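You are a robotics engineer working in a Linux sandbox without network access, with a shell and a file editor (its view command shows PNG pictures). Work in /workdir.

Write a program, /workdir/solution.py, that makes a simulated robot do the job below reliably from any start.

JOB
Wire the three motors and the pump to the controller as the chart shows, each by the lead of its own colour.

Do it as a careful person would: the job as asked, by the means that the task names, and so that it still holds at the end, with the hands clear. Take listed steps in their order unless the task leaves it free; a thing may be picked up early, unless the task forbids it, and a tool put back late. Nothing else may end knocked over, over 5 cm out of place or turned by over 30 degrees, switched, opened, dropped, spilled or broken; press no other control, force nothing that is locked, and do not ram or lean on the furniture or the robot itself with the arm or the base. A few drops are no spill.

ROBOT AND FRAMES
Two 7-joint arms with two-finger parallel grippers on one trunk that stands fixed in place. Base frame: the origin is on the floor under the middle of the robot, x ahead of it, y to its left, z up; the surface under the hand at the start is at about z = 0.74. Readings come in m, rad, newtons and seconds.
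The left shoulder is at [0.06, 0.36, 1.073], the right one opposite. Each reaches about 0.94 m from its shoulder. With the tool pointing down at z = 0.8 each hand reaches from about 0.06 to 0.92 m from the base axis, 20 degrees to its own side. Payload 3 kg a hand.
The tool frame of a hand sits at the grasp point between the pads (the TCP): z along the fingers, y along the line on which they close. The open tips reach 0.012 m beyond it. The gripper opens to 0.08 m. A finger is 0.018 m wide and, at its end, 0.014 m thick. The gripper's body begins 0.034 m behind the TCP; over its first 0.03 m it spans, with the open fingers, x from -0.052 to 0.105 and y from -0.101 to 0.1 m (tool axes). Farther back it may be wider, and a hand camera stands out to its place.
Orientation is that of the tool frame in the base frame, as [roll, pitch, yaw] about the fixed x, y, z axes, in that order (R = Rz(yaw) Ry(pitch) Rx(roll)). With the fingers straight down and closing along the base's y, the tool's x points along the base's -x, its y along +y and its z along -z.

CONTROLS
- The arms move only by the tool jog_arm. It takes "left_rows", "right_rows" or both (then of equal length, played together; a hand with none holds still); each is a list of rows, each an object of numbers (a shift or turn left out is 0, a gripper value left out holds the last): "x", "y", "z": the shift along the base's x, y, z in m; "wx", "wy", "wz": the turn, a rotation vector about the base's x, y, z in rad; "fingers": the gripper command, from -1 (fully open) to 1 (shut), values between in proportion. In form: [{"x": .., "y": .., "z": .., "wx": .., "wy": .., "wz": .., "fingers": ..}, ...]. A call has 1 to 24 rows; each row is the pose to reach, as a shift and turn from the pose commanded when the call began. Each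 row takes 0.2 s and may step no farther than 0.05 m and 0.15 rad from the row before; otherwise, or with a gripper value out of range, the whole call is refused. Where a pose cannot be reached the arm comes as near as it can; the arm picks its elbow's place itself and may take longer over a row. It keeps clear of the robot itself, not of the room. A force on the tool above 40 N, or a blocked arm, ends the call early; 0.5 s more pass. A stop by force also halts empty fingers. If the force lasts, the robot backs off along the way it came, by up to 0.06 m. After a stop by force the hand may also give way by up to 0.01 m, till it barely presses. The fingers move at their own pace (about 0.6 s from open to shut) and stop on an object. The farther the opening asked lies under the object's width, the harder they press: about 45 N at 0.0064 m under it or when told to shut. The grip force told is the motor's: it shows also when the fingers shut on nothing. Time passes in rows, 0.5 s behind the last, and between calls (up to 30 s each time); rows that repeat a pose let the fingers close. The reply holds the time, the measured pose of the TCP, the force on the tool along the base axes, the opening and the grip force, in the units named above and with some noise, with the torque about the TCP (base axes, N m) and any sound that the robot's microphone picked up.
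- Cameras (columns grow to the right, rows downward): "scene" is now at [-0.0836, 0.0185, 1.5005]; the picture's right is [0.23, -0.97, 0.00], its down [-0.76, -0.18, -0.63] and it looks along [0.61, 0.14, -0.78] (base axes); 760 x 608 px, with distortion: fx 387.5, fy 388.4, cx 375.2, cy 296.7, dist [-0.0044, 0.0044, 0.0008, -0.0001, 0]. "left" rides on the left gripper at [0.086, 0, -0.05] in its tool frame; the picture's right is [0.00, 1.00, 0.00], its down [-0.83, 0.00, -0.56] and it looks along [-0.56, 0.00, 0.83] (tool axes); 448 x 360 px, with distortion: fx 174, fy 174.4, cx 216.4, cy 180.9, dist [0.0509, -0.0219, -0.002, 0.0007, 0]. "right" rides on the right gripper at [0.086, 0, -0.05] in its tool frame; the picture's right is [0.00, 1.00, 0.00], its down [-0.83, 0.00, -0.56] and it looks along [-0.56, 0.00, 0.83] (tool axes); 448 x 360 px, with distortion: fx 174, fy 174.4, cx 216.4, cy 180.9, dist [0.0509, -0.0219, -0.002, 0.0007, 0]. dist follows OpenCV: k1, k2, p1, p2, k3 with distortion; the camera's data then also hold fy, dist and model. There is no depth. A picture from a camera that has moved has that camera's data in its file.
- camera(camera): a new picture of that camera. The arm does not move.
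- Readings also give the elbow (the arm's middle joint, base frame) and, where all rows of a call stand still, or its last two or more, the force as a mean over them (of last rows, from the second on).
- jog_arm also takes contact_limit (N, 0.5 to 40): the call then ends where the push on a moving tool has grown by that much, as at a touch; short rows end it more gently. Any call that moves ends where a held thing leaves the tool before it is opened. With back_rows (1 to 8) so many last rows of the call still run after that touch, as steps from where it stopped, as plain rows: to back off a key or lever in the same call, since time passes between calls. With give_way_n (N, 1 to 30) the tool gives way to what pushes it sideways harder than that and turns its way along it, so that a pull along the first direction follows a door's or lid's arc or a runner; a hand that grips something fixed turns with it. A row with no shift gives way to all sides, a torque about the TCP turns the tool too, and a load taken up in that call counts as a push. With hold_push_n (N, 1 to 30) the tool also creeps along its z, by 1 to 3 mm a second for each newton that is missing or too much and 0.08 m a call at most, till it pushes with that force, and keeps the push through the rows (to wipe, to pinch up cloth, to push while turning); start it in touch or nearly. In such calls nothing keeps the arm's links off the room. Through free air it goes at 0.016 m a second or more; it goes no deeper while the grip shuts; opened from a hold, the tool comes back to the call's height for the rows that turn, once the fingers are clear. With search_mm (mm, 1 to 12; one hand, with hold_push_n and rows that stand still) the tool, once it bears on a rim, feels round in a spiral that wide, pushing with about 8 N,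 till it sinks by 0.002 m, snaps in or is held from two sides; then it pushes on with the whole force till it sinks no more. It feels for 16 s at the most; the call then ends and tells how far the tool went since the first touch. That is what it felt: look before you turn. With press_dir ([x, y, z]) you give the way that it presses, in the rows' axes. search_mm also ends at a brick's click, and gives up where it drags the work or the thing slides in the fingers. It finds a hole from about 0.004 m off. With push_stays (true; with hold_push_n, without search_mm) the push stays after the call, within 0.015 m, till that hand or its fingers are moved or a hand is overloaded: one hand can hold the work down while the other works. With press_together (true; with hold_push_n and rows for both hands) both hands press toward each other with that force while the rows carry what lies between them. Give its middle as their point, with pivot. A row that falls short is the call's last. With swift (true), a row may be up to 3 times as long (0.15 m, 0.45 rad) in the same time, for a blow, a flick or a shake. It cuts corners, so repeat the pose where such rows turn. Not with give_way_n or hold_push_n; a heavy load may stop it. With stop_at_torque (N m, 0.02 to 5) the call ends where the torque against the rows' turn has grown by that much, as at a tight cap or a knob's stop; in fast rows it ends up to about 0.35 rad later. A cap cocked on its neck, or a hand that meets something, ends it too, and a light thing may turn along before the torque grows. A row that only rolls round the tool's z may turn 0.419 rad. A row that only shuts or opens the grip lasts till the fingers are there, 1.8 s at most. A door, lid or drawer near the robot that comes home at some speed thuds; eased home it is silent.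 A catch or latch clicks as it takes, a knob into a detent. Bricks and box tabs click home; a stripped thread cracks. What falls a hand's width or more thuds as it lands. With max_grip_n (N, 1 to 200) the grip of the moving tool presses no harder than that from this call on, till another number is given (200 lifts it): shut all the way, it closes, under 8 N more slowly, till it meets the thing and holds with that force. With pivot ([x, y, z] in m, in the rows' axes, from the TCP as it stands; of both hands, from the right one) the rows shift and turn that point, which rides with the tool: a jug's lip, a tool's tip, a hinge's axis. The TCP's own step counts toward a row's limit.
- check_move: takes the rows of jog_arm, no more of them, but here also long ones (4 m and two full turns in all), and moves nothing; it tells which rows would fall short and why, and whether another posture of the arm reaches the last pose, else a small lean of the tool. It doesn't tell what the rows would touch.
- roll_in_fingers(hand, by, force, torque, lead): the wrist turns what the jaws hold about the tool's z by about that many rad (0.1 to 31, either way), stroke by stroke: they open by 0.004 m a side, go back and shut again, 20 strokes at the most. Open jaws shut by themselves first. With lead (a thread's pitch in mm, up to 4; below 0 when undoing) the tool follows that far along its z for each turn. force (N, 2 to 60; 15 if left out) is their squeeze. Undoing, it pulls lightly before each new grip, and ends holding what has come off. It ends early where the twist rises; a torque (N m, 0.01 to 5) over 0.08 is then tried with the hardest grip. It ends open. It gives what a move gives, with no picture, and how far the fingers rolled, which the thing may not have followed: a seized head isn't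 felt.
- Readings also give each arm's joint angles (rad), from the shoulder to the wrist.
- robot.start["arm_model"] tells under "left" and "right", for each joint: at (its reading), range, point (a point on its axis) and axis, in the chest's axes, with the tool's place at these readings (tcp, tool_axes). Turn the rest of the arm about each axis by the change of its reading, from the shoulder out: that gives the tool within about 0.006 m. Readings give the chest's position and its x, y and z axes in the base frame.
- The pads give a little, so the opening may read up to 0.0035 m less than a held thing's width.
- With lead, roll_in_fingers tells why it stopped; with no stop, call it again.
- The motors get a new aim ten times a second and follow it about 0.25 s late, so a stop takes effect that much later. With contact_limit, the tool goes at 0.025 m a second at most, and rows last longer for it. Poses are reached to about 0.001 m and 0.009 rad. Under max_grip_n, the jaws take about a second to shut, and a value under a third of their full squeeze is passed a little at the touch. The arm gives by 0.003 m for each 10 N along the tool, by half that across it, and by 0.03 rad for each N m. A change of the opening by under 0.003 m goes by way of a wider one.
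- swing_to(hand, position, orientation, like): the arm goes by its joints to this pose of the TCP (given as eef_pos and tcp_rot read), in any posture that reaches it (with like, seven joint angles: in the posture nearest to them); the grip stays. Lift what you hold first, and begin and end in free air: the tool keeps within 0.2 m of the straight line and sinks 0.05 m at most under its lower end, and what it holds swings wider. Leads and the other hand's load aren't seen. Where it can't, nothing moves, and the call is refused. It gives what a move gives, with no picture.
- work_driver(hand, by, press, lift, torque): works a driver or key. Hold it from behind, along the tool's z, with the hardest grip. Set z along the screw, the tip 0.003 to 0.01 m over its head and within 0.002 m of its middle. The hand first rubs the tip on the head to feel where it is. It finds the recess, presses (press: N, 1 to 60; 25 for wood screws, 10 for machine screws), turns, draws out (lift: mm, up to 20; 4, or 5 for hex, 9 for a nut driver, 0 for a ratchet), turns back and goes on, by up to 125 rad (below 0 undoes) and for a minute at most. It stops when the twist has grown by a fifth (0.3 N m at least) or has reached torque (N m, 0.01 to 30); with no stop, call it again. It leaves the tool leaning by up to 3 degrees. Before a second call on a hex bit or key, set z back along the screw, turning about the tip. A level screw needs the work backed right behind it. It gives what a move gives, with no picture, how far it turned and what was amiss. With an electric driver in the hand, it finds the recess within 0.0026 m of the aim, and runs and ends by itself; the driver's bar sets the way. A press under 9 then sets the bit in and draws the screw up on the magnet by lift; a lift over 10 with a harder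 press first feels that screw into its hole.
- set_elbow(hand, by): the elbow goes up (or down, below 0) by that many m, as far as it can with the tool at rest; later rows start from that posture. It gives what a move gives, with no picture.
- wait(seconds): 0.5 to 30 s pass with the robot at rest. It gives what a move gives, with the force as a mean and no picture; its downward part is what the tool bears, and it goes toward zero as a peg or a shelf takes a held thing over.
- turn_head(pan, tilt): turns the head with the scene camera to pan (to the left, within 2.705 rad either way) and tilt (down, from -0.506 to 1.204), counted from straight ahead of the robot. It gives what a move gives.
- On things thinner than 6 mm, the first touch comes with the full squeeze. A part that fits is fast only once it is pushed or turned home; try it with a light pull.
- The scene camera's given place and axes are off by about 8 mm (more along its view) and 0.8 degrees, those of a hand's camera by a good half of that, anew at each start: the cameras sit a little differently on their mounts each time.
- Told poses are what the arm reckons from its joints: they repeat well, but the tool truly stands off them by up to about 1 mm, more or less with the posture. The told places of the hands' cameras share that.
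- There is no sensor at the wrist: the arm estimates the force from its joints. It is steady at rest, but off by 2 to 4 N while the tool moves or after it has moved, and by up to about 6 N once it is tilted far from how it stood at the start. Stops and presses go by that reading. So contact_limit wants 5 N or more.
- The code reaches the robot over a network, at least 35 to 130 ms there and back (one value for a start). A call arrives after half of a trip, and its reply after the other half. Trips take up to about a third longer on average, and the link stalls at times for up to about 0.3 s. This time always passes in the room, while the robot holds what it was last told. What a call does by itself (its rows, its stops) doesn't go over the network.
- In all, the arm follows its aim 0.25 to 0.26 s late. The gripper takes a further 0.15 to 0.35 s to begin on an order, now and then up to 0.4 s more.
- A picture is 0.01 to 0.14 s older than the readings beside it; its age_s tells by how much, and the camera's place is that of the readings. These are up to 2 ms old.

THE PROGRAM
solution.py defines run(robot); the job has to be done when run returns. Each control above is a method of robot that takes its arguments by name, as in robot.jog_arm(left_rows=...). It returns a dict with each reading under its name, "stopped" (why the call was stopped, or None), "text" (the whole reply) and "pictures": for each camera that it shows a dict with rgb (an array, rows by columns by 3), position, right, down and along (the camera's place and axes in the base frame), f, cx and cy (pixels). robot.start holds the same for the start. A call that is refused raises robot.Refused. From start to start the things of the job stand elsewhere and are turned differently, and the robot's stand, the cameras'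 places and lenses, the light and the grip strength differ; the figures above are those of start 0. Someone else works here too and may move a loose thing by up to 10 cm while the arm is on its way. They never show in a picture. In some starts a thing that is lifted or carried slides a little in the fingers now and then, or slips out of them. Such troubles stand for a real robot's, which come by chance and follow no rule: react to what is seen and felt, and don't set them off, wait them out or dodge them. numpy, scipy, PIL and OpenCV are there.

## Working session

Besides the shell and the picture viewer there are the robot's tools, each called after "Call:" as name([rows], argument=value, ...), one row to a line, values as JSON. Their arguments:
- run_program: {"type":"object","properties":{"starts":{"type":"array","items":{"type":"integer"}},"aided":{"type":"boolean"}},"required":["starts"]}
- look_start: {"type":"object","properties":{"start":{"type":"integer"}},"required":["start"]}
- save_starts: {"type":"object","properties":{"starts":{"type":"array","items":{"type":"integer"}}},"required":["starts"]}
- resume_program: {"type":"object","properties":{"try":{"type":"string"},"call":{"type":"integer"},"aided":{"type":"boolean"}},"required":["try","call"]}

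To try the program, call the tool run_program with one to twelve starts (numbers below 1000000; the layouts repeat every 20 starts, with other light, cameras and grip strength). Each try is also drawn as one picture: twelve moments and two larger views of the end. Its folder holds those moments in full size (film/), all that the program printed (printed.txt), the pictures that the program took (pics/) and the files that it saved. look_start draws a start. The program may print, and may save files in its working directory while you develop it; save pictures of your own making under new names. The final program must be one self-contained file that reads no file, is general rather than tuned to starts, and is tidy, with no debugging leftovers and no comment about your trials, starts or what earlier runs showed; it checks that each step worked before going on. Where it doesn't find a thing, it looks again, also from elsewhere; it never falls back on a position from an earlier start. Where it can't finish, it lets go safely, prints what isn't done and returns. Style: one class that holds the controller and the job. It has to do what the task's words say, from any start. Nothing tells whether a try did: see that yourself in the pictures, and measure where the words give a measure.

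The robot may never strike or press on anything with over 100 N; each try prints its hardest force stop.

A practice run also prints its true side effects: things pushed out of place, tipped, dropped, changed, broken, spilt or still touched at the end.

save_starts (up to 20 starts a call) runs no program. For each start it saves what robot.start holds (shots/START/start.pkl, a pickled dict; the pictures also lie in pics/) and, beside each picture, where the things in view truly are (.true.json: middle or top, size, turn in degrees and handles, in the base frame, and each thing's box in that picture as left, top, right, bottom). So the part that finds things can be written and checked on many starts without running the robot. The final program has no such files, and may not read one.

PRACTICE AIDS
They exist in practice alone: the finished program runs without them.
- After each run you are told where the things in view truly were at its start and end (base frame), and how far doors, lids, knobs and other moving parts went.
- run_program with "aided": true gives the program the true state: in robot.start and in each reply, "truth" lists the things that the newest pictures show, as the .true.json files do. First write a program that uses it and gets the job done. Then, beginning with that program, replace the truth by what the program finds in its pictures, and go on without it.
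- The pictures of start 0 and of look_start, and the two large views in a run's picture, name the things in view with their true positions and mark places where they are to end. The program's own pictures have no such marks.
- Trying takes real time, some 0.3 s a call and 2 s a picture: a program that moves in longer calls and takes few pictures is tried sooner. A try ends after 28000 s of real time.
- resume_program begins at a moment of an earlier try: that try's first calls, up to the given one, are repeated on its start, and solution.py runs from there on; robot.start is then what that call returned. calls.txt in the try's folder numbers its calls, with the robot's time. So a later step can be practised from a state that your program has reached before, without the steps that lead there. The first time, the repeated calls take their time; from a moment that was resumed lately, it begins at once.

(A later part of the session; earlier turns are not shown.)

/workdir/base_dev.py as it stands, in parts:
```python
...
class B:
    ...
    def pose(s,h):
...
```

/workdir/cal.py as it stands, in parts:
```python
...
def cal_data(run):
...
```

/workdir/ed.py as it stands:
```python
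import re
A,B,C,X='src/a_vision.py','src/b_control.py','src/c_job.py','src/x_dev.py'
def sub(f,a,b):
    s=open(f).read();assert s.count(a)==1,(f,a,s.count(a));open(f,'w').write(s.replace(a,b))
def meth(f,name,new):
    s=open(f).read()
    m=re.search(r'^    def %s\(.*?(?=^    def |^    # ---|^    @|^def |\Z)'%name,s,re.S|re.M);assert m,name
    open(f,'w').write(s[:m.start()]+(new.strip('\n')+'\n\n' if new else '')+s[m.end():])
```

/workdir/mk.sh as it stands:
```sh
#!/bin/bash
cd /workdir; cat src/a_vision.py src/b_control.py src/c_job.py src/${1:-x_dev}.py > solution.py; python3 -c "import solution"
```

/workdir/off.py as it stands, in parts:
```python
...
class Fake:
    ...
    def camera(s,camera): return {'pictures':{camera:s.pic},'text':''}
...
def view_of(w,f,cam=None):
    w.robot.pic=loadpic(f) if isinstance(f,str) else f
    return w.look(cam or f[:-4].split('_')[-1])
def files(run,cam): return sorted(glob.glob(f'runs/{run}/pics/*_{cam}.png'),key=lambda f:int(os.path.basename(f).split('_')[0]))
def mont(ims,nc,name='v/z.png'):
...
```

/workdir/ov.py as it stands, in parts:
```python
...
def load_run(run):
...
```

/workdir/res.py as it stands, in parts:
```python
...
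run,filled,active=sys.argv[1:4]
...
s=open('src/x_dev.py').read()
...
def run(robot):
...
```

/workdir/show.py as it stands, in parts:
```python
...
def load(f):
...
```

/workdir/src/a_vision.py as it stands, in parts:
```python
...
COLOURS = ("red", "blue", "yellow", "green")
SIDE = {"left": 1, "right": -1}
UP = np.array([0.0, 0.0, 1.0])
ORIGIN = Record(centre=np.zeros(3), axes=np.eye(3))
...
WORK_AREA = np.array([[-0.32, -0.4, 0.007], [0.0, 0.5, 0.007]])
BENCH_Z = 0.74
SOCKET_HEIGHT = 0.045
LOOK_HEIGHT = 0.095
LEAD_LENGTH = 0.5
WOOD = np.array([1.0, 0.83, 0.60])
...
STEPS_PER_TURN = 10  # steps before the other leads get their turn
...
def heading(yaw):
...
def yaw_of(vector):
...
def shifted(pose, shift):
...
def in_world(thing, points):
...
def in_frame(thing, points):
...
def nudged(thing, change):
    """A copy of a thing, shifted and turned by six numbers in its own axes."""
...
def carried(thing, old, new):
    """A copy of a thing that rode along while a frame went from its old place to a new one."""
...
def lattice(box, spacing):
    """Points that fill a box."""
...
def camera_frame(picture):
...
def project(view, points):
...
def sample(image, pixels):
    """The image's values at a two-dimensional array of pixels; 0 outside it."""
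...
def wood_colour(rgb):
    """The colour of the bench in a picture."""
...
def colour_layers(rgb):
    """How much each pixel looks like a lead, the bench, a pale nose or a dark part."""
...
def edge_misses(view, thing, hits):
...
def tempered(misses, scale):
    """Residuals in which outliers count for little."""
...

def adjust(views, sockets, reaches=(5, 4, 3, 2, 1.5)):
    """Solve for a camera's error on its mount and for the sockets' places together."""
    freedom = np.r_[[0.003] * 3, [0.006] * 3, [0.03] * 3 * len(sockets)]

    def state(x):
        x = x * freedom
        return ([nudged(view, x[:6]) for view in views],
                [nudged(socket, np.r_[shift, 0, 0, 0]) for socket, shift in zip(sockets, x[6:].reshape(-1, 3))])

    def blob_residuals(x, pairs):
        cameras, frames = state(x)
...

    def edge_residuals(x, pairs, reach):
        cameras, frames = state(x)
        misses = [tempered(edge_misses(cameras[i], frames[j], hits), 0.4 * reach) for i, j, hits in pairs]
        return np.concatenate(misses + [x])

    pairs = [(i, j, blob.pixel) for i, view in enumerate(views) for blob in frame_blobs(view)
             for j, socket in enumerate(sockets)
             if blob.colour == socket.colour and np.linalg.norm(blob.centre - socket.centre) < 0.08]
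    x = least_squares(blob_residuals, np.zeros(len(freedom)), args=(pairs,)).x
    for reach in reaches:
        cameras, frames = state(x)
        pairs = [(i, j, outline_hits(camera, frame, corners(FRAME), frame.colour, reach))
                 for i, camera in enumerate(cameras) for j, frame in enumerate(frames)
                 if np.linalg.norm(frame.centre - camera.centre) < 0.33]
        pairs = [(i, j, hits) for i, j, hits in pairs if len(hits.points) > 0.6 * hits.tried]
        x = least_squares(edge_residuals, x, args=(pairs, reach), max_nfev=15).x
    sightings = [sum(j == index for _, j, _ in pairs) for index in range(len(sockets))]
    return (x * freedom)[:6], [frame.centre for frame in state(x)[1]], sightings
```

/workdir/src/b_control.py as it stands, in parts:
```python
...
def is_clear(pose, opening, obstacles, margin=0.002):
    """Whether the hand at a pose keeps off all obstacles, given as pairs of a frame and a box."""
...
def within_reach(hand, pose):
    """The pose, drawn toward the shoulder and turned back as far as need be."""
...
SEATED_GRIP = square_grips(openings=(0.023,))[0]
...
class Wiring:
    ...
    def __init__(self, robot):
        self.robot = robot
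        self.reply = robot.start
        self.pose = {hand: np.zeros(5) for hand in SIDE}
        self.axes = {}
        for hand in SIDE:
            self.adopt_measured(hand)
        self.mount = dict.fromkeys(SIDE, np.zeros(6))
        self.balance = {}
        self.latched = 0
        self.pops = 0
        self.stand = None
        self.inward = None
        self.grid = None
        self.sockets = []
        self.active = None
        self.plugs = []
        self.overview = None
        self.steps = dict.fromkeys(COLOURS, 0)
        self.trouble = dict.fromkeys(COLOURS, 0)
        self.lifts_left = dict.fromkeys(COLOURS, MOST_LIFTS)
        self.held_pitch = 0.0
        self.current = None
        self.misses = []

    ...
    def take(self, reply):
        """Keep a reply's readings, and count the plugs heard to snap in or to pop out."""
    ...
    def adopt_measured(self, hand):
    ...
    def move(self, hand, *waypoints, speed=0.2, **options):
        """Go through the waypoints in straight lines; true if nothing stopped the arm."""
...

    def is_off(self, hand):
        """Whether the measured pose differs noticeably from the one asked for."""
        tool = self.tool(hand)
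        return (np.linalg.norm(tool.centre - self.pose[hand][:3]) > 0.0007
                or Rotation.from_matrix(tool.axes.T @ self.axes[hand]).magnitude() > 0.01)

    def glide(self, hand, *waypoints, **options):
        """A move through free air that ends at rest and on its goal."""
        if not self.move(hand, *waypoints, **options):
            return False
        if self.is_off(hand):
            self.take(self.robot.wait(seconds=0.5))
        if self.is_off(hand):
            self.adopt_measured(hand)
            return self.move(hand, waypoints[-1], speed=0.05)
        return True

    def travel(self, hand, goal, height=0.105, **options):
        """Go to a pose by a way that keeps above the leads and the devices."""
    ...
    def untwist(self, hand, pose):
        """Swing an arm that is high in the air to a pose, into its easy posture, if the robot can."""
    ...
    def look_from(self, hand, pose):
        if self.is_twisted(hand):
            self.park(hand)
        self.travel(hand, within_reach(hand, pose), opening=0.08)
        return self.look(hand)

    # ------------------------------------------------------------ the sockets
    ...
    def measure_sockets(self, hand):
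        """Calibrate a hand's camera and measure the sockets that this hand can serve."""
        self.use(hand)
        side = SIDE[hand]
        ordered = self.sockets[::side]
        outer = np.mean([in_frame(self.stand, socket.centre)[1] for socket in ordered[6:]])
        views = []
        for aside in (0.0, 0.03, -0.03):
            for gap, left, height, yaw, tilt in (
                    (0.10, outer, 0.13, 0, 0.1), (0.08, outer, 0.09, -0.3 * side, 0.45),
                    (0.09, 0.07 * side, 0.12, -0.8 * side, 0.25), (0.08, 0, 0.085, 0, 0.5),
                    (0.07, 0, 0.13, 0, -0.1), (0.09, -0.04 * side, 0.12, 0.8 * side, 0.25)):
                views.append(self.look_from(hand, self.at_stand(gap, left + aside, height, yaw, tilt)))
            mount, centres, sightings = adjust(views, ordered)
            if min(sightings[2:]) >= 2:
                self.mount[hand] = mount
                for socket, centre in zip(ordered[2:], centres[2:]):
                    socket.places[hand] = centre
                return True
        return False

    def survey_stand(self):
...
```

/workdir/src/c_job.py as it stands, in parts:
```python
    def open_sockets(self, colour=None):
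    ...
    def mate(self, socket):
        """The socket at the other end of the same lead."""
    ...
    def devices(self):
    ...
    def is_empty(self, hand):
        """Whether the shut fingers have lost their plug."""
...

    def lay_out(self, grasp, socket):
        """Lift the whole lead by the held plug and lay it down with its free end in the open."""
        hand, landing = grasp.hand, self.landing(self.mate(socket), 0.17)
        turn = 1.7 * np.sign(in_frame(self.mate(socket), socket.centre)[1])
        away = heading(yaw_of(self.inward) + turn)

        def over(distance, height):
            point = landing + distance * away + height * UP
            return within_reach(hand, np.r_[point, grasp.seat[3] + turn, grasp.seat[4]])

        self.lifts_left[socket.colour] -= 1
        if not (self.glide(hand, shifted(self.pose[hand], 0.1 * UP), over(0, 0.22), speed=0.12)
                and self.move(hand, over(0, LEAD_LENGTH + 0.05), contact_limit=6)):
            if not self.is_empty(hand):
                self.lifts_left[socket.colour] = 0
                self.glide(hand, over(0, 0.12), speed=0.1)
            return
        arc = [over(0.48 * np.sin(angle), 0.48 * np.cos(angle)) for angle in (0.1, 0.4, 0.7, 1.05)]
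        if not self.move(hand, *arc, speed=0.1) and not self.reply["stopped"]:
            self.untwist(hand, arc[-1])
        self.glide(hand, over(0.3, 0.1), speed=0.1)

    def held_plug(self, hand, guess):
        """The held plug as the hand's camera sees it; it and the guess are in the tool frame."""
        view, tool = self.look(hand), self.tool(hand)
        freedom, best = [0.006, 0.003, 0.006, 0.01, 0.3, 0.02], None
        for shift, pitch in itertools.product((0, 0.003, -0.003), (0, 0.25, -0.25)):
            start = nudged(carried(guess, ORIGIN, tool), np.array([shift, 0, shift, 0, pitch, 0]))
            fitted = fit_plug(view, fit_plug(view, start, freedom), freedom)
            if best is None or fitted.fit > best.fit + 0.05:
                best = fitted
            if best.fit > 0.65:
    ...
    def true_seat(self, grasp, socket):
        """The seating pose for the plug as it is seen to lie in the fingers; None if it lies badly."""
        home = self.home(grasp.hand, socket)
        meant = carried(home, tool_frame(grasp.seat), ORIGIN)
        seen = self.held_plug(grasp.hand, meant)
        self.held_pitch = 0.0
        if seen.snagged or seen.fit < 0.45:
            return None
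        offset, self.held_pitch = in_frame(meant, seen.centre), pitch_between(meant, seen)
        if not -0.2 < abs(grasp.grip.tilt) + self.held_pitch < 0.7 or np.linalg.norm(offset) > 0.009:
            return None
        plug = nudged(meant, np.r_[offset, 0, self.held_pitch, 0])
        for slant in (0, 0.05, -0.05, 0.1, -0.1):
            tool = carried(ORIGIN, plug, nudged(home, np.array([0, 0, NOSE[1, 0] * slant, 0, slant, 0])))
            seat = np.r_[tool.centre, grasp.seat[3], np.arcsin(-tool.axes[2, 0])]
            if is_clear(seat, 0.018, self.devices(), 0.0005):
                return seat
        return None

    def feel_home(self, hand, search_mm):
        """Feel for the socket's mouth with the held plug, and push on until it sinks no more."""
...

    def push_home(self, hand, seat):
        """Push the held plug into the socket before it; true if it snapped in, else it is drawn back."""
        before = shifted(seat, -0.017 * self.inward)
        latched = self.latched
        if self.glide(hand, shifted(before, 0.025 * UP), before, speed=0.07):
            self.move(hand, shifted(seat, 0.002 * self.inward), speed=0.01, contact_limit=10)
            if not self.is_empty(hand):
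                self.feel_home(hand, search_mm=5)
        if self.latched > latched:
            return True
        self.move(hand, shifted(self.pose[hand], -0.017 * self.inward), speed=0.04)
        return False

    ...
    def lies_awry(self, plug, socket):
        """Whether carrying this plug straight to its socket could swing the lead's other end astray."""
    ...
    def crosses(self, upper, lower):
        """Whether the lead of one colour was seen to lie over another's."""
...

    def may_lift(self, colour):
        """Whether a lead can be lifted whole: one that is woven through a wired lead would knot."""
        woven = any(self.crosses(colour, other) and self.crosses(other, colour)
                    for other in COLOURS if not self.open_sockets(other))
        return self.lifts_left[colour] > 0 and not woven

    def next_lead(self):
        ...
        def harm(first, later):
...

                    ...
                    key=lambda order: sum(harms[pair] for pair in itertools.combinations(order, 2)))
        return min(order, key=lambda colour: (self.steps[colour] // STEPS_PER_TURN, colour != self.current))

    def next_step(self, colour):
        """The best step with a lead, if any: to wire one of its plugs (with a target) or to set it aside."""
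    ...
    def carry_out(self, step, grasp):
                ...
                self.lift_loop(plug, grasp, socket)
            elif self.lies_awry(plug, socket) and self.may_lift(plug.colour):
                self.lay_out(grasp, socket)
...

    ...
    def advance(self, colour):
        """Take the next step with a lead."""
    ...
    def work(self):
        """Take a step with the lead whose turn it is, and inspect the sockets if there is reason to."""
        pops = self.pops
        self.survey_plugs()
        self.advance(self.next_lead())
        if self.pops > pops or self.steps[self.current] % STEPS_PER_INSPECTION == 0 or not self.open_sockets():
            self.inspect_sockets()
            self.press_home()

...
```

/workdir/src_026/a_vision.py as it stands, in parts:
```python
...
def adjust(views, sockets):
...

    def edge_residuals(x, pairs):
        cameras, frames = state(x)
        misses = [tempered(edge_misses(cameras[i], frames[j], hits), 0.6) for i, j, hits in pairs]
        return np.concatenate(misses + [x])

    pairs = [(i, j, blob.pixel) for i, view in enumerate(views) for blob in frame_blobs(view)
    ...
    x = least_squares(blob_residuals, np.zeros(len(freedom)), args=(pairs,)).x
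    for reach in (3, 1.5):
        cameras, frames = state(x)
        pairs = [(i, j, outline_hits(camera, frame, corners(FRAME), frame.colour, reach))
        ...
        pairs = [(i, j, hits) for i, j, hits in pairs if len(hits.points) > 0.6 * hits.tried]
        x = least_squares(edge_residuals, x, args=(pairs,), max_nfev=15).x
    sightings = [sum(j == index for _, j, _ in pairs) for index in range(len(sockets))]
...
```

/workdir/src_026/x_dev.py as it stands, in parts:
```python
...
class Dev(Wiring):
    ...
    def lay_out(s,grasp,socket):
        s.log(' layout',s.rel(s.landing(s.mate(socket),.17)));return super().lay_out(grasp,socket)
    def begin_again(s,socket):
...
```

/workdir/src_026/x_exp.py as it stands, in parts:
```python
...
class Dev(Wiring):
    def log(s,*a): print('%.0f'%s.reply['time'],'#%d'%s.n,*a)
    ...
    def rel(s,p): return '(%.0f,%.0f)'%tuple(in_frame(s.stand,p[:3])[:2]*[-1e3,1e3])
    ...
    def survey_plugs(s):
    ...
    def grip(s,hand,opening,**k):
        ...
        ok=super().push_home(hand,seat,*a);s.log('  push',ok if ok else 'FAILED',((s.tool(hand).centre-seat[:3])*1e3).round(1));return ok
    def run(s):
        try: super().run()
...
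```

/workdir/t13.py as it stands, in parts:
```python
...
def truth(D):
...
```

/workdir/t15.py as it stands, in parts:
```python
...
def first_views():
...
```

View /workdir/v/z.png

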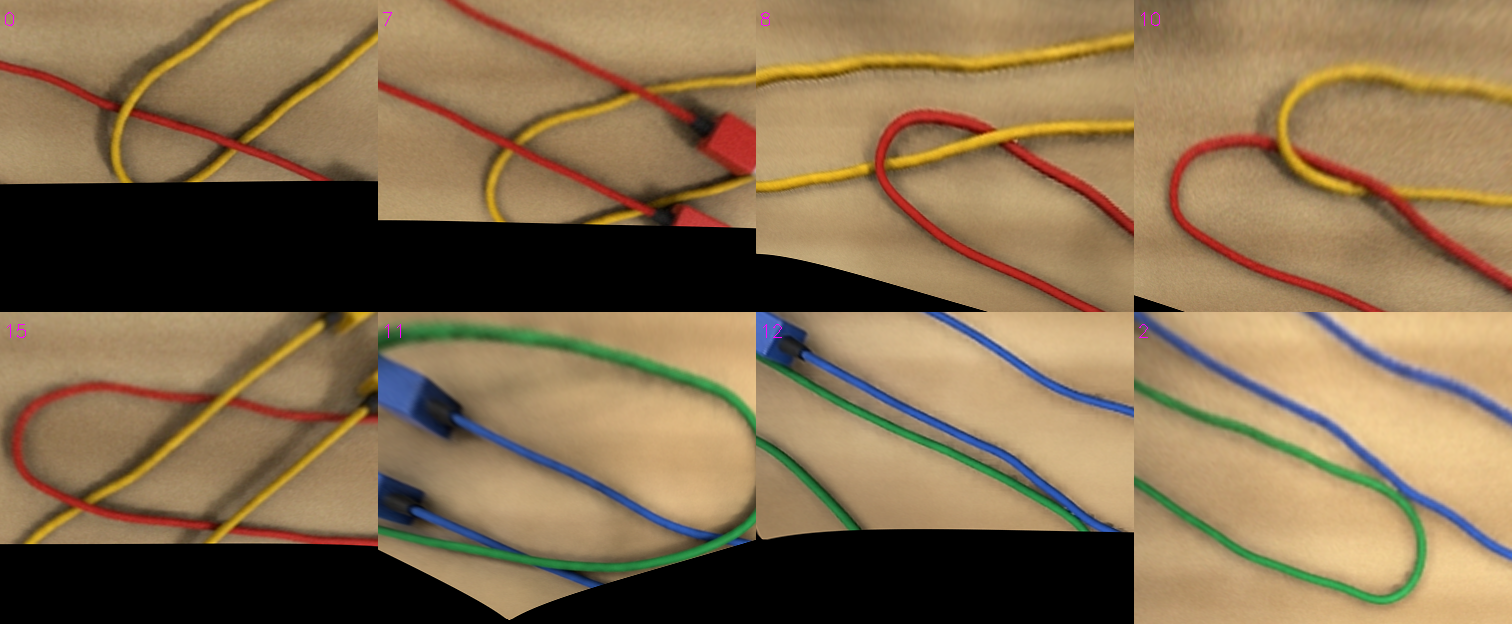

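```bash
cd /workdir && cat res.py && cp src_026/a_vision.py /tmp/a_old.py && python3 - <<'EOF'
from ed import *
sub(A,'''def adjust(views, sockets, reaches=(5, 4, 3, 2, 1.5)):
    """Solve for a camera's error on its mount and for the sockets' places together."""
''','''def between_fingers(views, tool):
    """The pixel midway between the open fingertips, whose edges stand still in all of a hand's pictures.

    The tool frame belongs to the last picture.
    """
    slopes = [np.hypot(*np.gradient(view.rgb, axis=(0, 1))).sum(2) for view in views]
    strip = FINGER_FRONT + lattice([[0, -0.0625, -0.015], [0, 0.0625, 0.015]], 0.0005).reshape(251, -1, 3)
    edges = sample(np.float32(np.percentile(slopes, 25, axis=0)), project(views[-1], in_world(tool, strip)))
    shift = max(range(-40, 41), key=lambda rows: (edges * np.roll(edges[::-1], rows, axis=0)).sum())
    return project(views[-1], in_world(tool, FINGER_FRONT + [0, 0.0005 * shift / 2, 0]))


def adjust(views, tool, sockets):
    """Solve for a camera's error on its mount and for the sockets' places together."""
    middle = between_fingers(views, tool)
''')
sub(A,'''    def edge_residuals(x, pairs, reach):
        cameras, frames = state(x)
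        misses = [tempered(edge_misses(cameras[i], frames[j], hits), 0.4 * reach) for i, j, hits in pairs]
        return np.concatenate(misses + [x])''','''    def edge_residuals(x, pairs):
        cameras, frames = state(x)
        misses = [tempered(edge_misses(cameras[i], frames[j], hits), 0.6) for i, j, hits in pairs]
        aside = project(cameras[-1], in_world(tool, FINGER_FRONT)) - middle
        return np.concatenate(misses + [x, 10 * aside[:1]])''')
sub(A,"    for reach in reaches:\n        cameras","    for reach in (3, 1.5):\n        cameras")
sub(A,"args=(pairs, reach), max_nfev=15)","args=(pairs,), max_nfev=15)")
sub(A,"BENCH_Z = 0.74\n","FINGER_FRONT = np.array([0.009, 0.0, 0.0])\nBENCH_Z = 0.74\n")
sub(B,"adjust(views, ordered)","adjust(views, self.tool(hand), ordered)")
EOF
cat >> cal.py <<'EOF'
def tool_of(v):
    cam=Record(centre=np.array([.086,0,-.05]),axes=CAM)
    return carried(ORIGIN,cam,v)
_s=pickle.load(open('shots/0/start.pkl','rb'));_t=Record(centre=np.array(_s['left_eef_pos']),axes=Rotation.from_euler('xyz',_s['left_tcp_rot']).as_matrix())
_c=carried(camera_frame(_s['pictures']['left']),_t,ORIGIN);_a=np.arctan2(-_c.axes[0,2],_c.axes[2,2])
CAM=np.array([[0,1,0],[-np.cos(_a),0,-np.sin(_a)],[-np.sin(_a),0,np.cos(_a)]]).T
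EOF
cat > t17.py <<'EOF'
from t13 import *
def one(run):
    w,D,V=cal_data(run);T=truth(D);o=run[9:];txt=open(f'runs/{run}/printed.txt').read().splitlines()
    for h in SIDE:
        ys=[];cur=None
        for l in txt:
            if ' grasp ' in l: cur=l.split()[3]
            m=re.search(r'push .* f(0\.\d+)\[\S+ (\S+)',l)
            if m and cur==h[0].upper() and float(m[1])>.6: ys.append(float(m[2]))
        tool=tool_of(V[h][-1]);px=between_fingers(V[h],tool);c=nudged(V[h][-1],D['mount'][h]);p=in_world(tool,FINGER_FRONT)
        off=(px[0]-project(c,p)[0])/174*in_frame(c,p)[2]*1e3
        e=np.array([s.places[h] for s in D['sockets'][::SIDE[h]][2:]])-T[::SIDE[h]][2:]
        o+=' | fing %4.1f held %4.1f sock %4.1f'%(off,np.median(ys),e.mean(0)[1]*1e3)
    return o
for l in Pool().imap(one,[d[5:] for b in sys.argv[1:] for d in sorted(glob.glob(f'runs/{b}_*'))]): print(l)
EOF
python3 t17.py 027
```

```text
# res.py RUN filled(e.g. 00000001) active  < code : dev build that restores the measured stand, for resume_program
import sys,pickle,subprocess
run,filled,active=sys.argv[1:4]
D=open(f'runs/{run}/data.pkl','rb').read()
code=''.join('        '+l for l in sys.stdin)
s=open('src/x_dev.py').read()
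s+='PAD=%d'%(2500*('wire()' in code))+f'''

def run(robot):
    np.set_printoptions(precision=3,suppress=True,linewidth=200)
    w=Dev(robot);D=pickle.loads({D!r})
    w.mount,w.balance,w.stand,w.sockets=D['mount'],D['balance'],D['stand'],D['sockets'];w.set_stand();w.active={active!r}
    for k,f in zip(w.sockets,{filled!r}):
        k.filled=k.pushed=f=='1';k.cover=1
    w.set_latched({filled.count('1')})
    def tr(c,tag=''):
        for t in w.robot.camera(camera=w.active).get('truth',[]):
            if t['name']==c+' plug' and t['centre'][2]<.78: w.log('T',tag,w.rel(np.array(t['centre']),3),{{k:v for k,v in t.items() if k in ('yaw','tilt','size')}})
    try:
{code}
    finally:
        for k in w.sockets: vars(k).pop('grasp',0)
        pickle.dump(dict(marks=w.marks,mount=w.mount,balance=w.balance,stand=w.stand,sockets=w.sockets),open('data.pkl','wb'))
        w.log('end');print(' '*PAD)
Dev.set_latched=lambda w,n:setattr(w,'sounds',['snap']*n) if hasattr(w,'sounds') else setattr(w,'latched',n)
'''
open('src/x_res.py','w').write(s);subprocess.run(['./mk.sh','x_res'])
100 | fing -0.3 held -0.1 sock -2.0 | fing  0.2 held -1.5 sock -1.3
104 | fing  0.1 held  0.5 sock  0.2 | fing -0.1 held -1.2 sock -1.4
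107 | fing  3.6 held  2.2 sock -0.9 | fing  0.5 held  2.1 sock  2.0
108 | fing -0.5 held -0.9 sock -1.2 | fing -0.2 held -0.9 sock -1.0
110 | fing  0.5 held  0.1 sock -1.0 | fing  0.1 held  1.5 sock  0.6
111 | fing -0.4 held -2.2 sock -3.2 | fing -0.2 held  0.9 sock  1.7
112 | fing  1.1 held  0.3 sock -0.4 | fing  1.5 held -0.4 sock  0.4
115 | fing  0.0 held  0.8 sock  0.1 | fing -0.1 held -1.6 sock -1.2
119 | fing  0.4 held  1.8 sock  2.1 | fing -0.5 held -1.4 sock -1.2
120 | fing -0.1 held -0.5 sock -0.8 | fing -0.2 held  1.2 sock  2.0
135 | fing  0.3 held  1.0 sock -0.4 | fing  0.8 held -1.3 sock -0.9
155 | fing  1.7 held  2.4 sock  1.5 | fing  0.1 held -1.6 sock -2.1
```

```bash
cd /workdir && python3 - <<'EOF'
from cal import *
np.set_printoptions(precision=1)
for k in range(8):
    s=pickle.load(open(f'shots/{k}/start.pkl','rb'));o=[]
    for h in SIDE:
        t=Record(centre=np.array(s[h+'_eef_pos']),axes=Rotation.from_euler('xyz',s[h+'_tcp_rot']).as_matrix())
        c=carried(camera_frame(s['pictures'][h]),t,ORIGIN);o+=[c.centre*1e3,Rotation.from_matrix(CAM.T@c.axes).as_rotvec()*1e3]
    print(k,*o)
ims=[]
for run,h in (('027_start111','left'),('027_start107','left'),('027_start107','right'),('027_start112','right')):
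    w,D,V=cal_data(run)
    sl=np.percentile([np.hypot(*np.gradient(v.rgb,axis=(0,1))).sum(2) for v in V[h]],25,axis=0)
    im=cv2.cvtColor(np.uint8(np.clip(sl*1500,0,255)),cv2.COLOR_GRAY2BGR);px=between_fingers(V[h],tool_of(V[h][-1]));print(px);cv2.circle(im,tuple(np.int32(px)),1,(0,0,255));ims.append(im[200:])
mont(ims,2)
EOF
```

```text
0 [ 87.3   1.3 -50.1] [-0.  -1.   0.7] [ 86.5  -1.1 -50.6] [-0.  -0.2  0.3]
1 [ 86.2   1.4 -50.2] [ 0.7  1.1 -0.3] [ 87.2  -0.5 -50.4] [ 1.4  0.7 -0.7]
2 [ 84.6   0.8 -49.8] [ 1.7 -1.4 -0.5] [ 87.6   0.9 -50.5] [ 2.1 -0.9 -0.1]
3 [ 86.9   1.1 -50.3] [-0.4  0.3  0. ] [ 86.6  -1.1 -50.9] [ 1.  -0.3 -0.8]
4 [ 87.8  -0.3 -50.3] [ 2.1 -1.2 -0.6] [ 85.1  -1.3 -50.7] [ 2.4 -0.1  0.8]
5 [ 87.5  -0.9 -49.9] [ 2.1 -0.4 -0.8] [ 84.9  -0.6 -50.6] [ 1.9 -2.1 -1.9]
6 [ 86.6  -1.5 -50.3] [1.6 1.9 0.8] [ 84.8   0.4 -50.8] [2.4 2.1 1.1]
7 [ 86.1   1.1 -50.3] [-0.7  1.  -1. ] [ 87.4  -0.7 -50.8] [-0.1  0.7 -0.1]
[219.  254.4]
[212.3 254.4]
[222.6 254.4]
[223.7 254.4]
```

View /workdir/v/z.png

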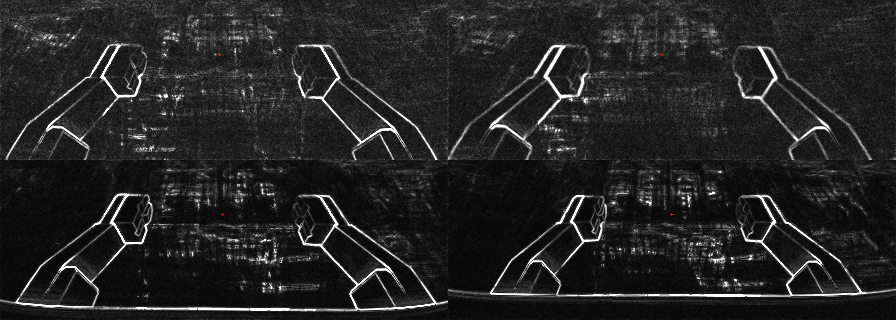

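```bash
cd /workdir && python3 - <<'EOF'
from ed import *
sub(B,'''        for hand in SIDE:
            self.adopt_measured(hand)
''','''        self.camera = {}
        for hand in SIDE:
            self.adopt_measured(hand)
            self.camera[hand] = carried(camera_frame(robot.start["pictures"][hand]), self.tool(hand), ORIGIN)
''')
meth(B,'look','''
    def look(self, hand):
        """A picture by a hand's camera, which is placed by the tool's reading so that the two agree."""
        picture = self.take(self.robot.camera(camera=hand))["pictures"][hand]
        rgb = picture["rgb"].astype(np.float32) / 255
        if hand not in self.balance:
            gains = WOOD / wood_colour(rgb)
            self.balance[hand] = np.float32(gains / gains[1])
        rgb *= self.balance[hand]
        matrix = np.array([[picture["f"], 0, picture["cx"]],
                           [0, picture.get("fy", picture["f"]), picture["cy"]], [0, 0, 1.0]])
        view = Record(rgb=rgb, layers=colour_layers(rgb), matrix=matrix,
                      dist=np.array(picture.get("dist", np.zeros(5)), float), **vars(self.camera[hand]))
        return nudged(carried(view, ORIGIN, self.tool(hand)), self.mount[hand])
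''')
sub('off.py','''    return w.look(cam or f[:-4].split('_')[-1])''','''    h=cam or f[:-4].split('_')[-1];w.camera[h]=carried(camera_frame(w.robot.pic),w.tool(h),ORIGIN)
    return w.look(h)''')
open('src/x_cal.py','w').write(open(X).read()+'''
def run(robot):
    np.set_printoptions(precision=1,suppress=True,linewidth=200)
    w=Dev(robot);w.survey_stand();print([k for k in robot.camera(camera='left') if 'eef' in k])
    Y=np.array([-.29,-.18,-.054,-.018,.018,.054,.18,.29])
    x=min((.58,.63,.68,.73,.78),key=lambda x:abs(x-w.stand.centre[0]));y=round(w.stand.centre[1]*100)/100
    T=np.c_[[x]*8,Y+y,[.785]*8]
    for h in SIDE:
        e=(np.array([s.places[h] for s in w.sockets[::SIDE[h]][2:]])-T[::SIDE[h]][2:])*1e3
        print(h,e.mean(0),np.abs(e-e.mean(0)).max(0),w.mount[h]*1e3)
''')
EOF
./mk.sh x_cal
```

```text
(no output)
```

Call:
run_program(starts=[107,155,111], aided=true)

```text
start 107: the program ran to its end; ended at 75 s after 45 calls; force stops 0; side effects: none; picture: runs/028_start107/film.png
truly, at the start (base frame, m): red lead middle [0.563, 0.371, 0.744]; red plug middle [0.482, 0.251, 0.747], turned 155.0 degrees; red plug middle [0.522, 0.236, 0.748], turned 150.0 degrees; blue lead middle [0.533, -0.137, 0.742]; blue plug middle [0.564, 0.006, 0.747], turned -34.0 degrees; blue plug middle [0.601, -0.018, 0.747], turned -34.0 degrees; yellow lead middle [0.529, 0.237, 0.742]; yellow plug middle [0.547, 0.095, 0.747], turned -164.0 degrees; yellow plug middle [0.589, 0.107, 0.747], turned -164.0 degrees; green lead middle [0.443, -0.223, 0.742]; green plug middle [0.468, -0.082, 0.747], turned -19.0 degrees; green plug middle [0.509, -0.096, 0.747], turned -19.0 degrees
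truly, at the end (base frame, m): red lead middle [0.563, 0.371, 0.744]; red plug middle [0.482, 0.251, 0.747], turned 155.0 degrees; red plug middle [0.522, 0.236, 0.748], turned 150.0 degrees; blue lead middle [0.533, -0.137, 0.742]; blue plug middle [0.564, 0.006, 0.747], turned -34.0 degrees; blue plug middle [0.601, -0.018, 0.747], turned -34.0 degrees; yellow lead middle [0.529, 0.237, 0.742]; yellow plug middle [0.547, 0.095, 0.747], turned -164.0 degrees; yellow plug middle [0.589, 0.107, 0.747], turned -164.0 degrees; green lead middle [0.443, -0.223, 0.742]; green plug middle [0.468, -0.082, 0.747], turned -19.0 degrees; green plug middle [0.509, -0.096, 0.747], turned -19.0 degrees; wiring chart middle [0.987, -0.033, 0.873], turned -76.0 degrees
#14    ~ SWING [-2.7  0.9  2.1  2.6 -0.8  1.2  0. ] [-0.  -0.6 -0.6  2.7 -0.4  1.  -0.3]
#44 stand [0.7 0.1 0.7] -0.29 L-R [ 1.1 -1.3  2.2]
[]
left [ 0.5 -0.9  1.6] [1.  0.3 1.2] [ 2.  -4.2  4.7 -5.   3.6 -4.1]
right [-1.   0.5 -0.2] [0.9 0.2 0.4] [-3.9  1.9  3.2  2.  -3.2 -2.9]

start 155: the program ran to its end; ended at 69 s after 42 calls; force stops 0; side effects: none; picture: runs/028_start155/film.png
truly, at the start (base frame, m): red lead middle [0.5, 0.264, 0.743]; red plug middle [0.472, 0.129, 0.747], turned -173.0 degrees; red plug middle [0.519, 0.118, 0.747], turned 178.0 degrees; blue lead middle [0.566, -0.084, 0.742]; blue plug middle [0.596, 0.057, 0.747], turned -15.0 degrees; blue plug middle [0.635, 0.038, 0.747], turned -18.0 degrees; yellow lead middle [0.466, 0.324, 0.744]; yellow plug middle [0.537, 0.205, 0.749], turned -139.0 degrees; yellow plug middle [0.574, 0.223, 0.747], turned -144.0 degrees; green lead middle [0.501, -0.153, 0.743]; green plug middle [0.491, -0.01, 0.747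], turned 1.0 degrees; green plug middle [0.513, -0.013, 0.747], turned 2.0 degrees; wiring chart middle [0.947, 0.058, 0.873], turned -100.0 degrees
truly, at the end (base frame, m): red lead middle [0.5, 0.264, 0.743]; red plug middle [0.472, 0.129, 0.747], turned -173.0 degrees; red plug middle [0.519, 0.118, 0.747], turned 178.0 degrees; blue lead middle [0.566, -0.084, 0.742]; blue plug middle [0.596, 0.057, 0.747], turned -15.0 degrees; blue plug middle [0.635, 0.038, 0.747], turned -18.0 degrees; yellow lead middle [0.466, 0.324, 0.744]; yellow plug middle [0.537, 0.205, 0.749], turned -139.0 degrees; yellow plug middle [0.574, 0.223, 0.747], turned -144.0 degrees; green lead middle [0.501, -0.153, 0.743]; green plug middle [0.491, -0.01, 0.747], turned 1.0 degrees; green plug middle [0.513, -0.013, 0.747], turned 2.0 degrees; wiring chart middle [0.947, 0.058, 0.873], turned -100.0 degrees
#13    ~ SWING [-2.7  0.9  2.1  2.6 -0.8  1.2  0. ] [ 0.1 -0.6 -0.7  2.7 -0.4  1.  -0.3]
#41 stand [0.7 0.1 0.7] 0.42 L-R [-0.7  0.8 -1.1]
[]
left [-1.2 -0.1  0.2] [2.8 1.3 0.9] [-1.5  3.8 -6.  -1.2  5.5 -1.4]
right [ 0.4 -0.5  0.9] [0.7 0.3 0.9] [  3.3  -0.7   8.  -12.2   0.   -5.9]

start 111: the program ran to its end; ended at 70 s after 46 calls; force stops 0; side effects: none; picture: runs/028_start111/film.png
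truly, at the start (base frame, m): red lead middle [0.368, 0.267, 0.742]; red plug middle [0.36, 0.124, 0.747], turned -174.0 degrees; red plug middle [0.404, 0.129, 0.747], turned -174.0 degrees; blue lead middle [0.419, -0.137, 0.742]; blue plug middle [0.457, 0.001, 0.747], turned -24.0 degrees; blue plug middle [0.497, -0.017, 0.747], turned -24.0 degrees; yellow lead middle [0.432, 0.352, 0.742]; yellow plug middle [0.474, 0.215, 0.747], turned -154.0 degrees; yellow plug middle [0.513, 0.234, 0.747], turned -154.0 degrees; green lead middle [0.471, -0.07, 0.747]; green plug middle [0.451, 0.069, 0.747], turned -4.0 degrees; green plug middle [0.495, 0.065, 0.747], turned -4.0 degrees
truly, at the end (base frame, m): red lead middle [0.368, 0.267, 0.742]; red plug middle [0.36, 0.124, 0.747], turned -174.0 degrees; red plug middle [0.404, 0.129, 0.747], turned -174.0 degrees; blue lead middle [0.419, -0.137, 0.742]; blue plug middle [0.457, 0.001, 0.747], turned -24.0 degrees; blue plug middle [0.497, -0.017, 0.747], turned -24.0 degrees; yellow lead middle [0.432, 0.352, 0.742]; yellow plug middle [0.474, 0.215, 0.747], turned -154.0 degrees; yellow plug middle [0.513, 0.234, 0.747], turned -154.0 degrees; green lead middle [0.471, -0.07, 0.747]; green plug middle [0.451, 0.069, 0.747], turned -4.0 degrees; green plug middle [0.495, 0.065, 0.747], turned -4.0 degrees; wiring chart middle [0.911, 0.096, 0.873], turned -94.0 degrees
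#45 stand [0.6 0.1 0.7] 0.03 L-R [-0.5 -0.9 -0.3]
[]
left [-0.9 -0.6 -0. ] [0.4 0.3 0.1] [ 1.9 -2.1  7.3 -7.9 -9.5  2.2]
right [-0.5  0.7  0.3] [1.  0.8 0.6] [ 4.7  4.7  8.  -4.9  3.  -7.6]
```

```bash
cd /workdir && python3 - <<'EOF'
from ed import *
sub(B,'''        self.travel(hand, within_reach(hand, pose), opening=0.08)
        return self.look(hand)''','''        self.travel(hand, within_reach(hand, pose), opening=0.08)
        self.settle()
        return self.look(hand)''')
sub(B,'''        if self.is_off(hand):
            self.take(self.robot.wait(seconds=0.5))''','''        if self.is_off(hand):
            self.settle()''')
sub(B,'''    def is_off(self, hand):''','''    def settle(self):
        self.take(self.robot.wait(seconds=0.5))

    def is_off(self, hand):''')
sub(C,"        self.take(self.robot.wait(seconds=0.5))\n","        self.settle()\n")
EOF
cat > t18.py <<'EOF'
from t15 import *
R=first_views()
for k in sorted(R):
    o=[]
    for run in R[k]:
        w,D,F=load_run(run);n=min(q for q in F if q>D['marks'][0]);w.overview=view_of(w,F[n])
        o.append(','.join(a[0]+'>'+b[0] for a,b in itertools.permutations(COLOURS,2) if w.crosses(a,b)) or '-')
    print(k,o)
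EOF
python3 t18.py
```

```text
0 ['r>y,y>r', 'r>y,y>r', 'r>y,y>r', 'r>y,y>r']
1 ['-']
2 ['-']
3 ['-']
4 ['y>g', '-']
5 ['-']
6 ['-', '-']
7 ['r>y', 'r>y', 'r>y']
8 ['r>y,y>r', 'r>y,y>r', 'r>y,y>r', 'r>y,y>r']
9 ['-']
10 ['y>r', 'y>r']
11 ['y>g,g>b', 'g>b']
12 ['-', 'g>b', 'g>b']
13 ['-']
14 ['-']
15 ['r>y,y>r,g>b', 'r>y,y>r,g>b', 'r>y,y>r,g>b', 'r>y,y>r,g>b']
16 ['-']
17 ['-']
18 ['-']
19 ['-', '-']
```

```bash
cd /workdir && python3 - <<'EOF'
from ed import *
meth(C,'lay_out','''
    def lay_out(self, grasp, socket):
        """Lift the whole lead by the held plug and lay it down with its free end in the open.

        While it hangs, it is carried away from any half-wired lead that it may be hooked through.
        """
        hand, landing = grasp.hand, self.landing(self.mate(socket), 0.17)
        turn = 1.7 * np.sign(in_frame(self.mate(socket), socket.centre)[1])
        away, top = heading(yaw_of(self.inward) + turn), LEAD_LENGTH + 0.05

        def over(distance, height):
            point = landing + distance * away + height * UP
            return within_reach(hand, np.r_[point, grasp.seat[3] + turn, grasp.seat[4]])

        detours = [over(0.35 * np.sign((landing - anchor.centre) @ away), top)
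                   for anchor in self.anchors(socket.colour)]
        self.lifts_left[socket.colour] -= 1
        self.beneath[socket.colour] = set()
        if not (self.glide(hand, shifted(self.pose[hand], 0.1 * UP), over(0, 0.22), speed=0.12)
                and self.move(hand, over(0, top), contact_limit=6)
                and all(self.move(hand, detour, contact_limit=6) and self.move(hand, over(0, top), speed=0.1)
                        for detour in detours)):
            if not self.is_empty(hand):
                self.lifts_left[socket.colour] = 0
                self.glide(hand, over(0, 0.12), speed=0.1)
            return
        arc = [over(0.48 * np.sin(angle), 0.48 * np.cos(angle)) for angle in (0.1, 0.4, 0.7, 1.05)]
        if not self.move(hand, *arc, speed=0.1) and not self.reply["stopped"]:
            self.untwist(hand, arc[-1])
        self.glide(hand, over(0.3, 0.1), speed=0.1)
''')
sub(C,'''    def may_lift(self, colour):''','''    def anchors(self, colour):
        """The filled sockets of the half-wired leads that a loose lead was seen to lie over."""
        return [socket for socket in self.sockets if socket.colour in self.beneath[colour]
                and socket.filled and not self.mate(socket).filled and len(self.open_sockets(colour)) == 2]

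    def may_lift(self, colour):''')
sub(C,'''        return min(order, key=lambda colour: (self.steps[colour] // STEPS_PER_TURN, colour != self.current))''',
'''        return min(order, key=lambda colour: (self.steps[colour] // STEPS_PER_TURN,
                                              not (self.anchors(colour) and self.may_lift(colour)),
                                              len(self.open_sockets(colour)), colour != self.current))''')
sub(C,'''        self.survey_plugs()
        self.advance(''','''        self.survey_plugs()
        for upper, lower in itertools.permutations(COLOURS, 2):
            if self.crosses(upper, lower):
                self.beneath[upper].add(lower)
        self.advance(''')
sub(C,"elif self.lies_awry(plug, socket) and self.may_lift(plug.colour):","elif (self.lies_awry(plug, socket) or self.anchors(plug.colour)) and self.may_lift(plug.colour):")
sub(B,"        self.held_pitch = 0.0\n","        self.beneath = {colour: set() for colour in COLOURS}\n        self.held_pitch = 0.0\n")
# two-stage insertion
sub(C,"        for slant in (0, 0.05, -0.05, 0.1, -0.1):","        for short, slant in itertools.product((0, 0.004), (0, 0.05, -0.05, 0.1, -0.1)):")
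sub(C,"if is_clear(seat, 0.018, self.devices(), 0.0005):","if is_clear(shifted(seat, -short * self.inward), 0.018, self.devices(), 0.0005):")
sub(C,'''        if self.latched > latched:
            return True
''','''        missing = (seat[:3] - self.tool(hand).centre) @ self.inward
        if self.latched <= latched and missing < 0.005 and not self.is_empty(hand):
            self.push_on(hand, max(missing, 0) + 0.003)
        if self.latched > latched:
            return True
''')
sub(C,'''    def push_home(self, hand, seat):''','''    def push_on(self, hand, setback):
        """Take a plug that is half in farther back, so that the fingers clear the socket, and push again."""
        self.grip(hand, SEATED_GRIP.opening)
        self.move(hand, shifted(self.pose[hand], -setback * self.inward), speed=0.02)
        self.grip(hand, 0)
        if not self.is_empty(hand):
            self.feel_home(hand, search_mm=2)

    def push_home(self, hand, seat):''')
sub(X,'''    def run(s):''','''    def push_on(s,hand,d):
        s.log('  REGRIP %.1f'%(d*1e3));super().push_on(hand,d)
    def run(s):''')
sub(X,"s.log(' layout',s.rel(s.landing(s.mate(socket),.17)))","s.log(' layout',s.rel(s.landing(s.mate(socket),.17)),'UNHOOK'*len(s.anchors(socket.colour)))")
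open('src/x_exp.py','w').write(open(X).read()+'''
class Exp(Dev):
    film=False
    def lay_out(s,*a):
        s.film=True;super().lay_out(*a);s.film=False
    def jog(s,*a,**k):
        r=super().jog(*a,**k)
        if s.film: s.robot.camera(camera='scene')
        return r
    def wire(s):
        s.robot.turn_head(pan=0.1,tilt=0.85)
        for i in range(9):
            s.work()
            if not s.open_sockets('red')+s.open_sockets('yellow'): break
        s.survey_plugs()
def run(robot):
    np.set_printoptions(precision=3,suppress=True,linewidth=200)
    Exp(robot).run()
''')
EOF
./mk.sh x_exp
```

```text
(no output)
```

Call:
run_program(starts=[135,108,100,110], aided=true)

```text
start 135: the program ran to its end; ended at 645 s after 358 calls; force stops 0; side effects: ts red lead is still touched; picture: runs/029_start135/film.png
truly, at the start (base frame, m): red lead middle [0.5, 0.264, 0.743]; red plug middle [0.472, 0.129, 0.747], turned -173.0 degrees; red plug middle [0.519, 0.118, 0.747], turned 178.0 degrees; blue lead middle [0.566, -0.084, 0.742]; blue plug middle [0.596, 0.057, 0.747], turned -15.0 degrees; blue plug middle [0.635, 0.038, 0.747], turned -18.0 degrees; yellow lead middle [0.466, 0.324, 0.744]; yellow plug middle [0.537, 0.205, 0.749], turned -139.0 degrees; yellow plug middle [0.574, 0.223, 0.747], turned -144.0 degrees; green lead middle [0.501, -0.153, 0.743]; green plug middle [0.491, -0.01, 0.747], turned 1.0 degrees; green plug middle [0.513, -0.013, 0.747], turned 2.0 degrees
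truly, at the end (base frame, m): red lead middle [0.373, 0.548, 0.909]; red plug middle [0.38, 0.503, 0.84], turned -105.0 degrees; red plug middle [0.385, 0.582, 0.721], turned 104.0 degrees; blue lead middle [0.566, -0.079, 0.742]; blue plug middle [0.598, 0.057, 0.747], turned -17.0 degrees; blue plug middle [0.634, 0.05, 0.747], turned -20.0 degrees; yellow lead middle [0.335, 0.62, 0.796]; yellow plug middle [0.331, 0.705, 0.554], turned 164.0 degrees; yellow plug middle [0.389, 0.545, 0.954], turned -117.0 degrees; green lead middle [0.502, -0.155, 0.743]; green plug middle [0.49, -0.01, 0.747], turned 3.0 degrees; green plug middle [0.509, -0.018, 0.747], turned 7.0 degrees

start 108: the program ran to its end; ended at 354 s after 209 calls; force stops 0; side effects: none; picture: runs/029_start108/film.png
truly, at the start (base frame, m): red lead middle [0.493, 0.288, 0.743]; red plug middle [0.406, 0.175, 0.747], turned 151.0 degrees; red plug middle [0.445, 0.153, 0.747], turned 151.0 degrees; blue lead middle [0.528, -0.069, 0.742]; blue plug middle [0.557, 0.071, 0.747], turned -20.0 degrees; blue plug middle [0.598, 0.055, 0.747], turned -21.0 degrees; yellow lead middle [0.562, 0.362, 0.743]; yellow plug middle [0.557, 0.22, 0.747], turned -177.0 degrees; yellow plug middle [0.6, 0.223, 0.747], turned -173.0 degrees; green lead middle [0.436, -0.159, 0.742]; green plug middle [0.432, -0.016, 0.747], turned -7.0 degrees; green plug middle [0.476, -0.021, 0.747], turned -7.0 degrees
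truly, at the end (base frame, m): red lead middle [0.569, 0.265, 0.758]; red plug middle [0.618, 0.128, 0.786], turned 89.0 degrees; red plug middle [0.618, 0.4, 0.785], turned -90.0 degrees; blue lead middle [0.528, -0.069, 0.742]; blue plug middle [0.557, 0.071, 0.747], turned -20.0 degrees; blue plug middle [0.598, 0.055, 0.747], turned -21.0 degrees; yellow lead middle [0.492, 0.029, 0.759]; yellow plug middle [0.618, -0.07, 0.785], turned -90.0 degrees; yellow plug middle [0.618, 0.164, 0.785], turned -90.0 degrees; green lead middle [0.438, -0.157, 0.742]; green plug middle [0.436, -0.013, 0.747], turned -5.0 degrees; green plug middle [0.476, -0.021, 0.747], turned -7.0 degrees

start 100: the program ran to its end; ended at 484 s after 292 calls; force stops 0; side effects: none; picture: runs/029_start100/film.png
truly, at the start (base frame, m): red lead middle [0.493, 0.387, 0.743]; red plug middle [0.436, 0.263, 0.747], turned 170.0 degrees; red plug middle [0.464, 0.244, 0.748], turned 154.0 degrees; blue lead middle [0.591, -0.154, 0.742]; blue plug middle [0.543, -0.019, 0.747], turned 11.0 degrees; blue plug middle [0.587, -0.011, 0.747], turned 11.0 degrees; yellow lead middle [0.548, 0.271, 0.743]; yellow plug middle [0.61, 0.141, 0.747], turned -148.0 degrees; yellow plug middle [0.645, 0.168, 0.747], turned -145.0 degrees; green lead middle [0.41, 0.005, 0.741]; green plug middle [0.465, 0.137, 0.747], turned -32.0 degrees; green plug middle [0.503, 0.114, 0.747], turned -32.0 degrees
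truly, at the end (base frame, m): red lead middle [0.551, 0.26, 0.761]; red plug middle [0.668, 0.128, 0.785], turned -90.0 degrees; red plug middle [0.668, 0.4, 0.785], turned -89.0 degrees; blue lead middle [0.591, -0.154, 0.742]; blue plug middle [0.543, -0.019, 0.747], turned 11.0 degrees; blue plug middle [0.587, -0.011, 0.747], turned 11.0 degrees; yellow lead middle [0.54, 0.046, 0.756]; yellow plug middle [0.668, -0.07, 0.785], turned -90.0 degrees; yellow plug middle [0.668, 0.164, 0.785], turned -90.0 degrees; green lead middle [0.546, -0.043, 0.759]; green plug middle [0.668, 0.092, 0.785], turned -90.0 degrees; green plug middle [0.668, -0.18, 0.785], turned -90.0 degrees

start 110: the program ran to its end; ended at 462 s after 256 calls; force stops 0; side effects: none; picture: runs/029_start110/film.png
truly, at the start (base frame, m): red lead middle [0.64, 0.197, 0.743]; red plug middle [0.555, 0.077, 0.747], turned 151.0 degrees; red plug middle [0.597, 0.065, 0.747], turned 155.0 degrees; blue lead middle [0.741, -0.228, 0.742]; blue plug middle [0.684, -0.107, 0.747], turned 32.0 degrees; blue plug middle [0.721, -0.083, 0.747], turned 32.0 degrees; yellow lead middle [0.698, 0.137, 0.743]; yellow plug middle [0.662, 0.0, 0.747], turned 173.0 degrees; yellow plug middle [0.705, -0.007, 0.747], turned 173.0 degrees; green lead middle [0.601, -0.214, 0.742]; green plug middle [0.581, -0.073, 0.747], turned -1.0 degrees; green plug middle [0.625, -0.073, 0.747], turned -1.0 degrees
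truly, at the end (base frame, m): red lead middle [0.648, 0.152, 0.767]; red plug middle [0.767, 0.3, 0.786], turned 90.0 degrees; red plug middle [0.768, 0.028, 0.785], turned -90.0 degrees; blue lead middle [0.741, -0.228, 0.742]; blue plug middle [0.684, -0.107, 0.747], turned 32.0 degrees; blue plug middle [0.721, -0.083, 0.747], turned 32.0 degrees; yellow lead middle [0.64, -0.05, 0.758]; yellow plug middle [0.768, -0.17, 0.785], turned -90.0 degrees; yellow plug middle [0.767, 0.065, 0.786], turned -92.0 degrees; green lead middle [0.601, -0.214, 0.742]; green plug middle [0.581, -0.072, 0.747], turned 0.0 degrees; green plug middle [0.625, -0.073, 0.747], turned -1.0 degrees
```

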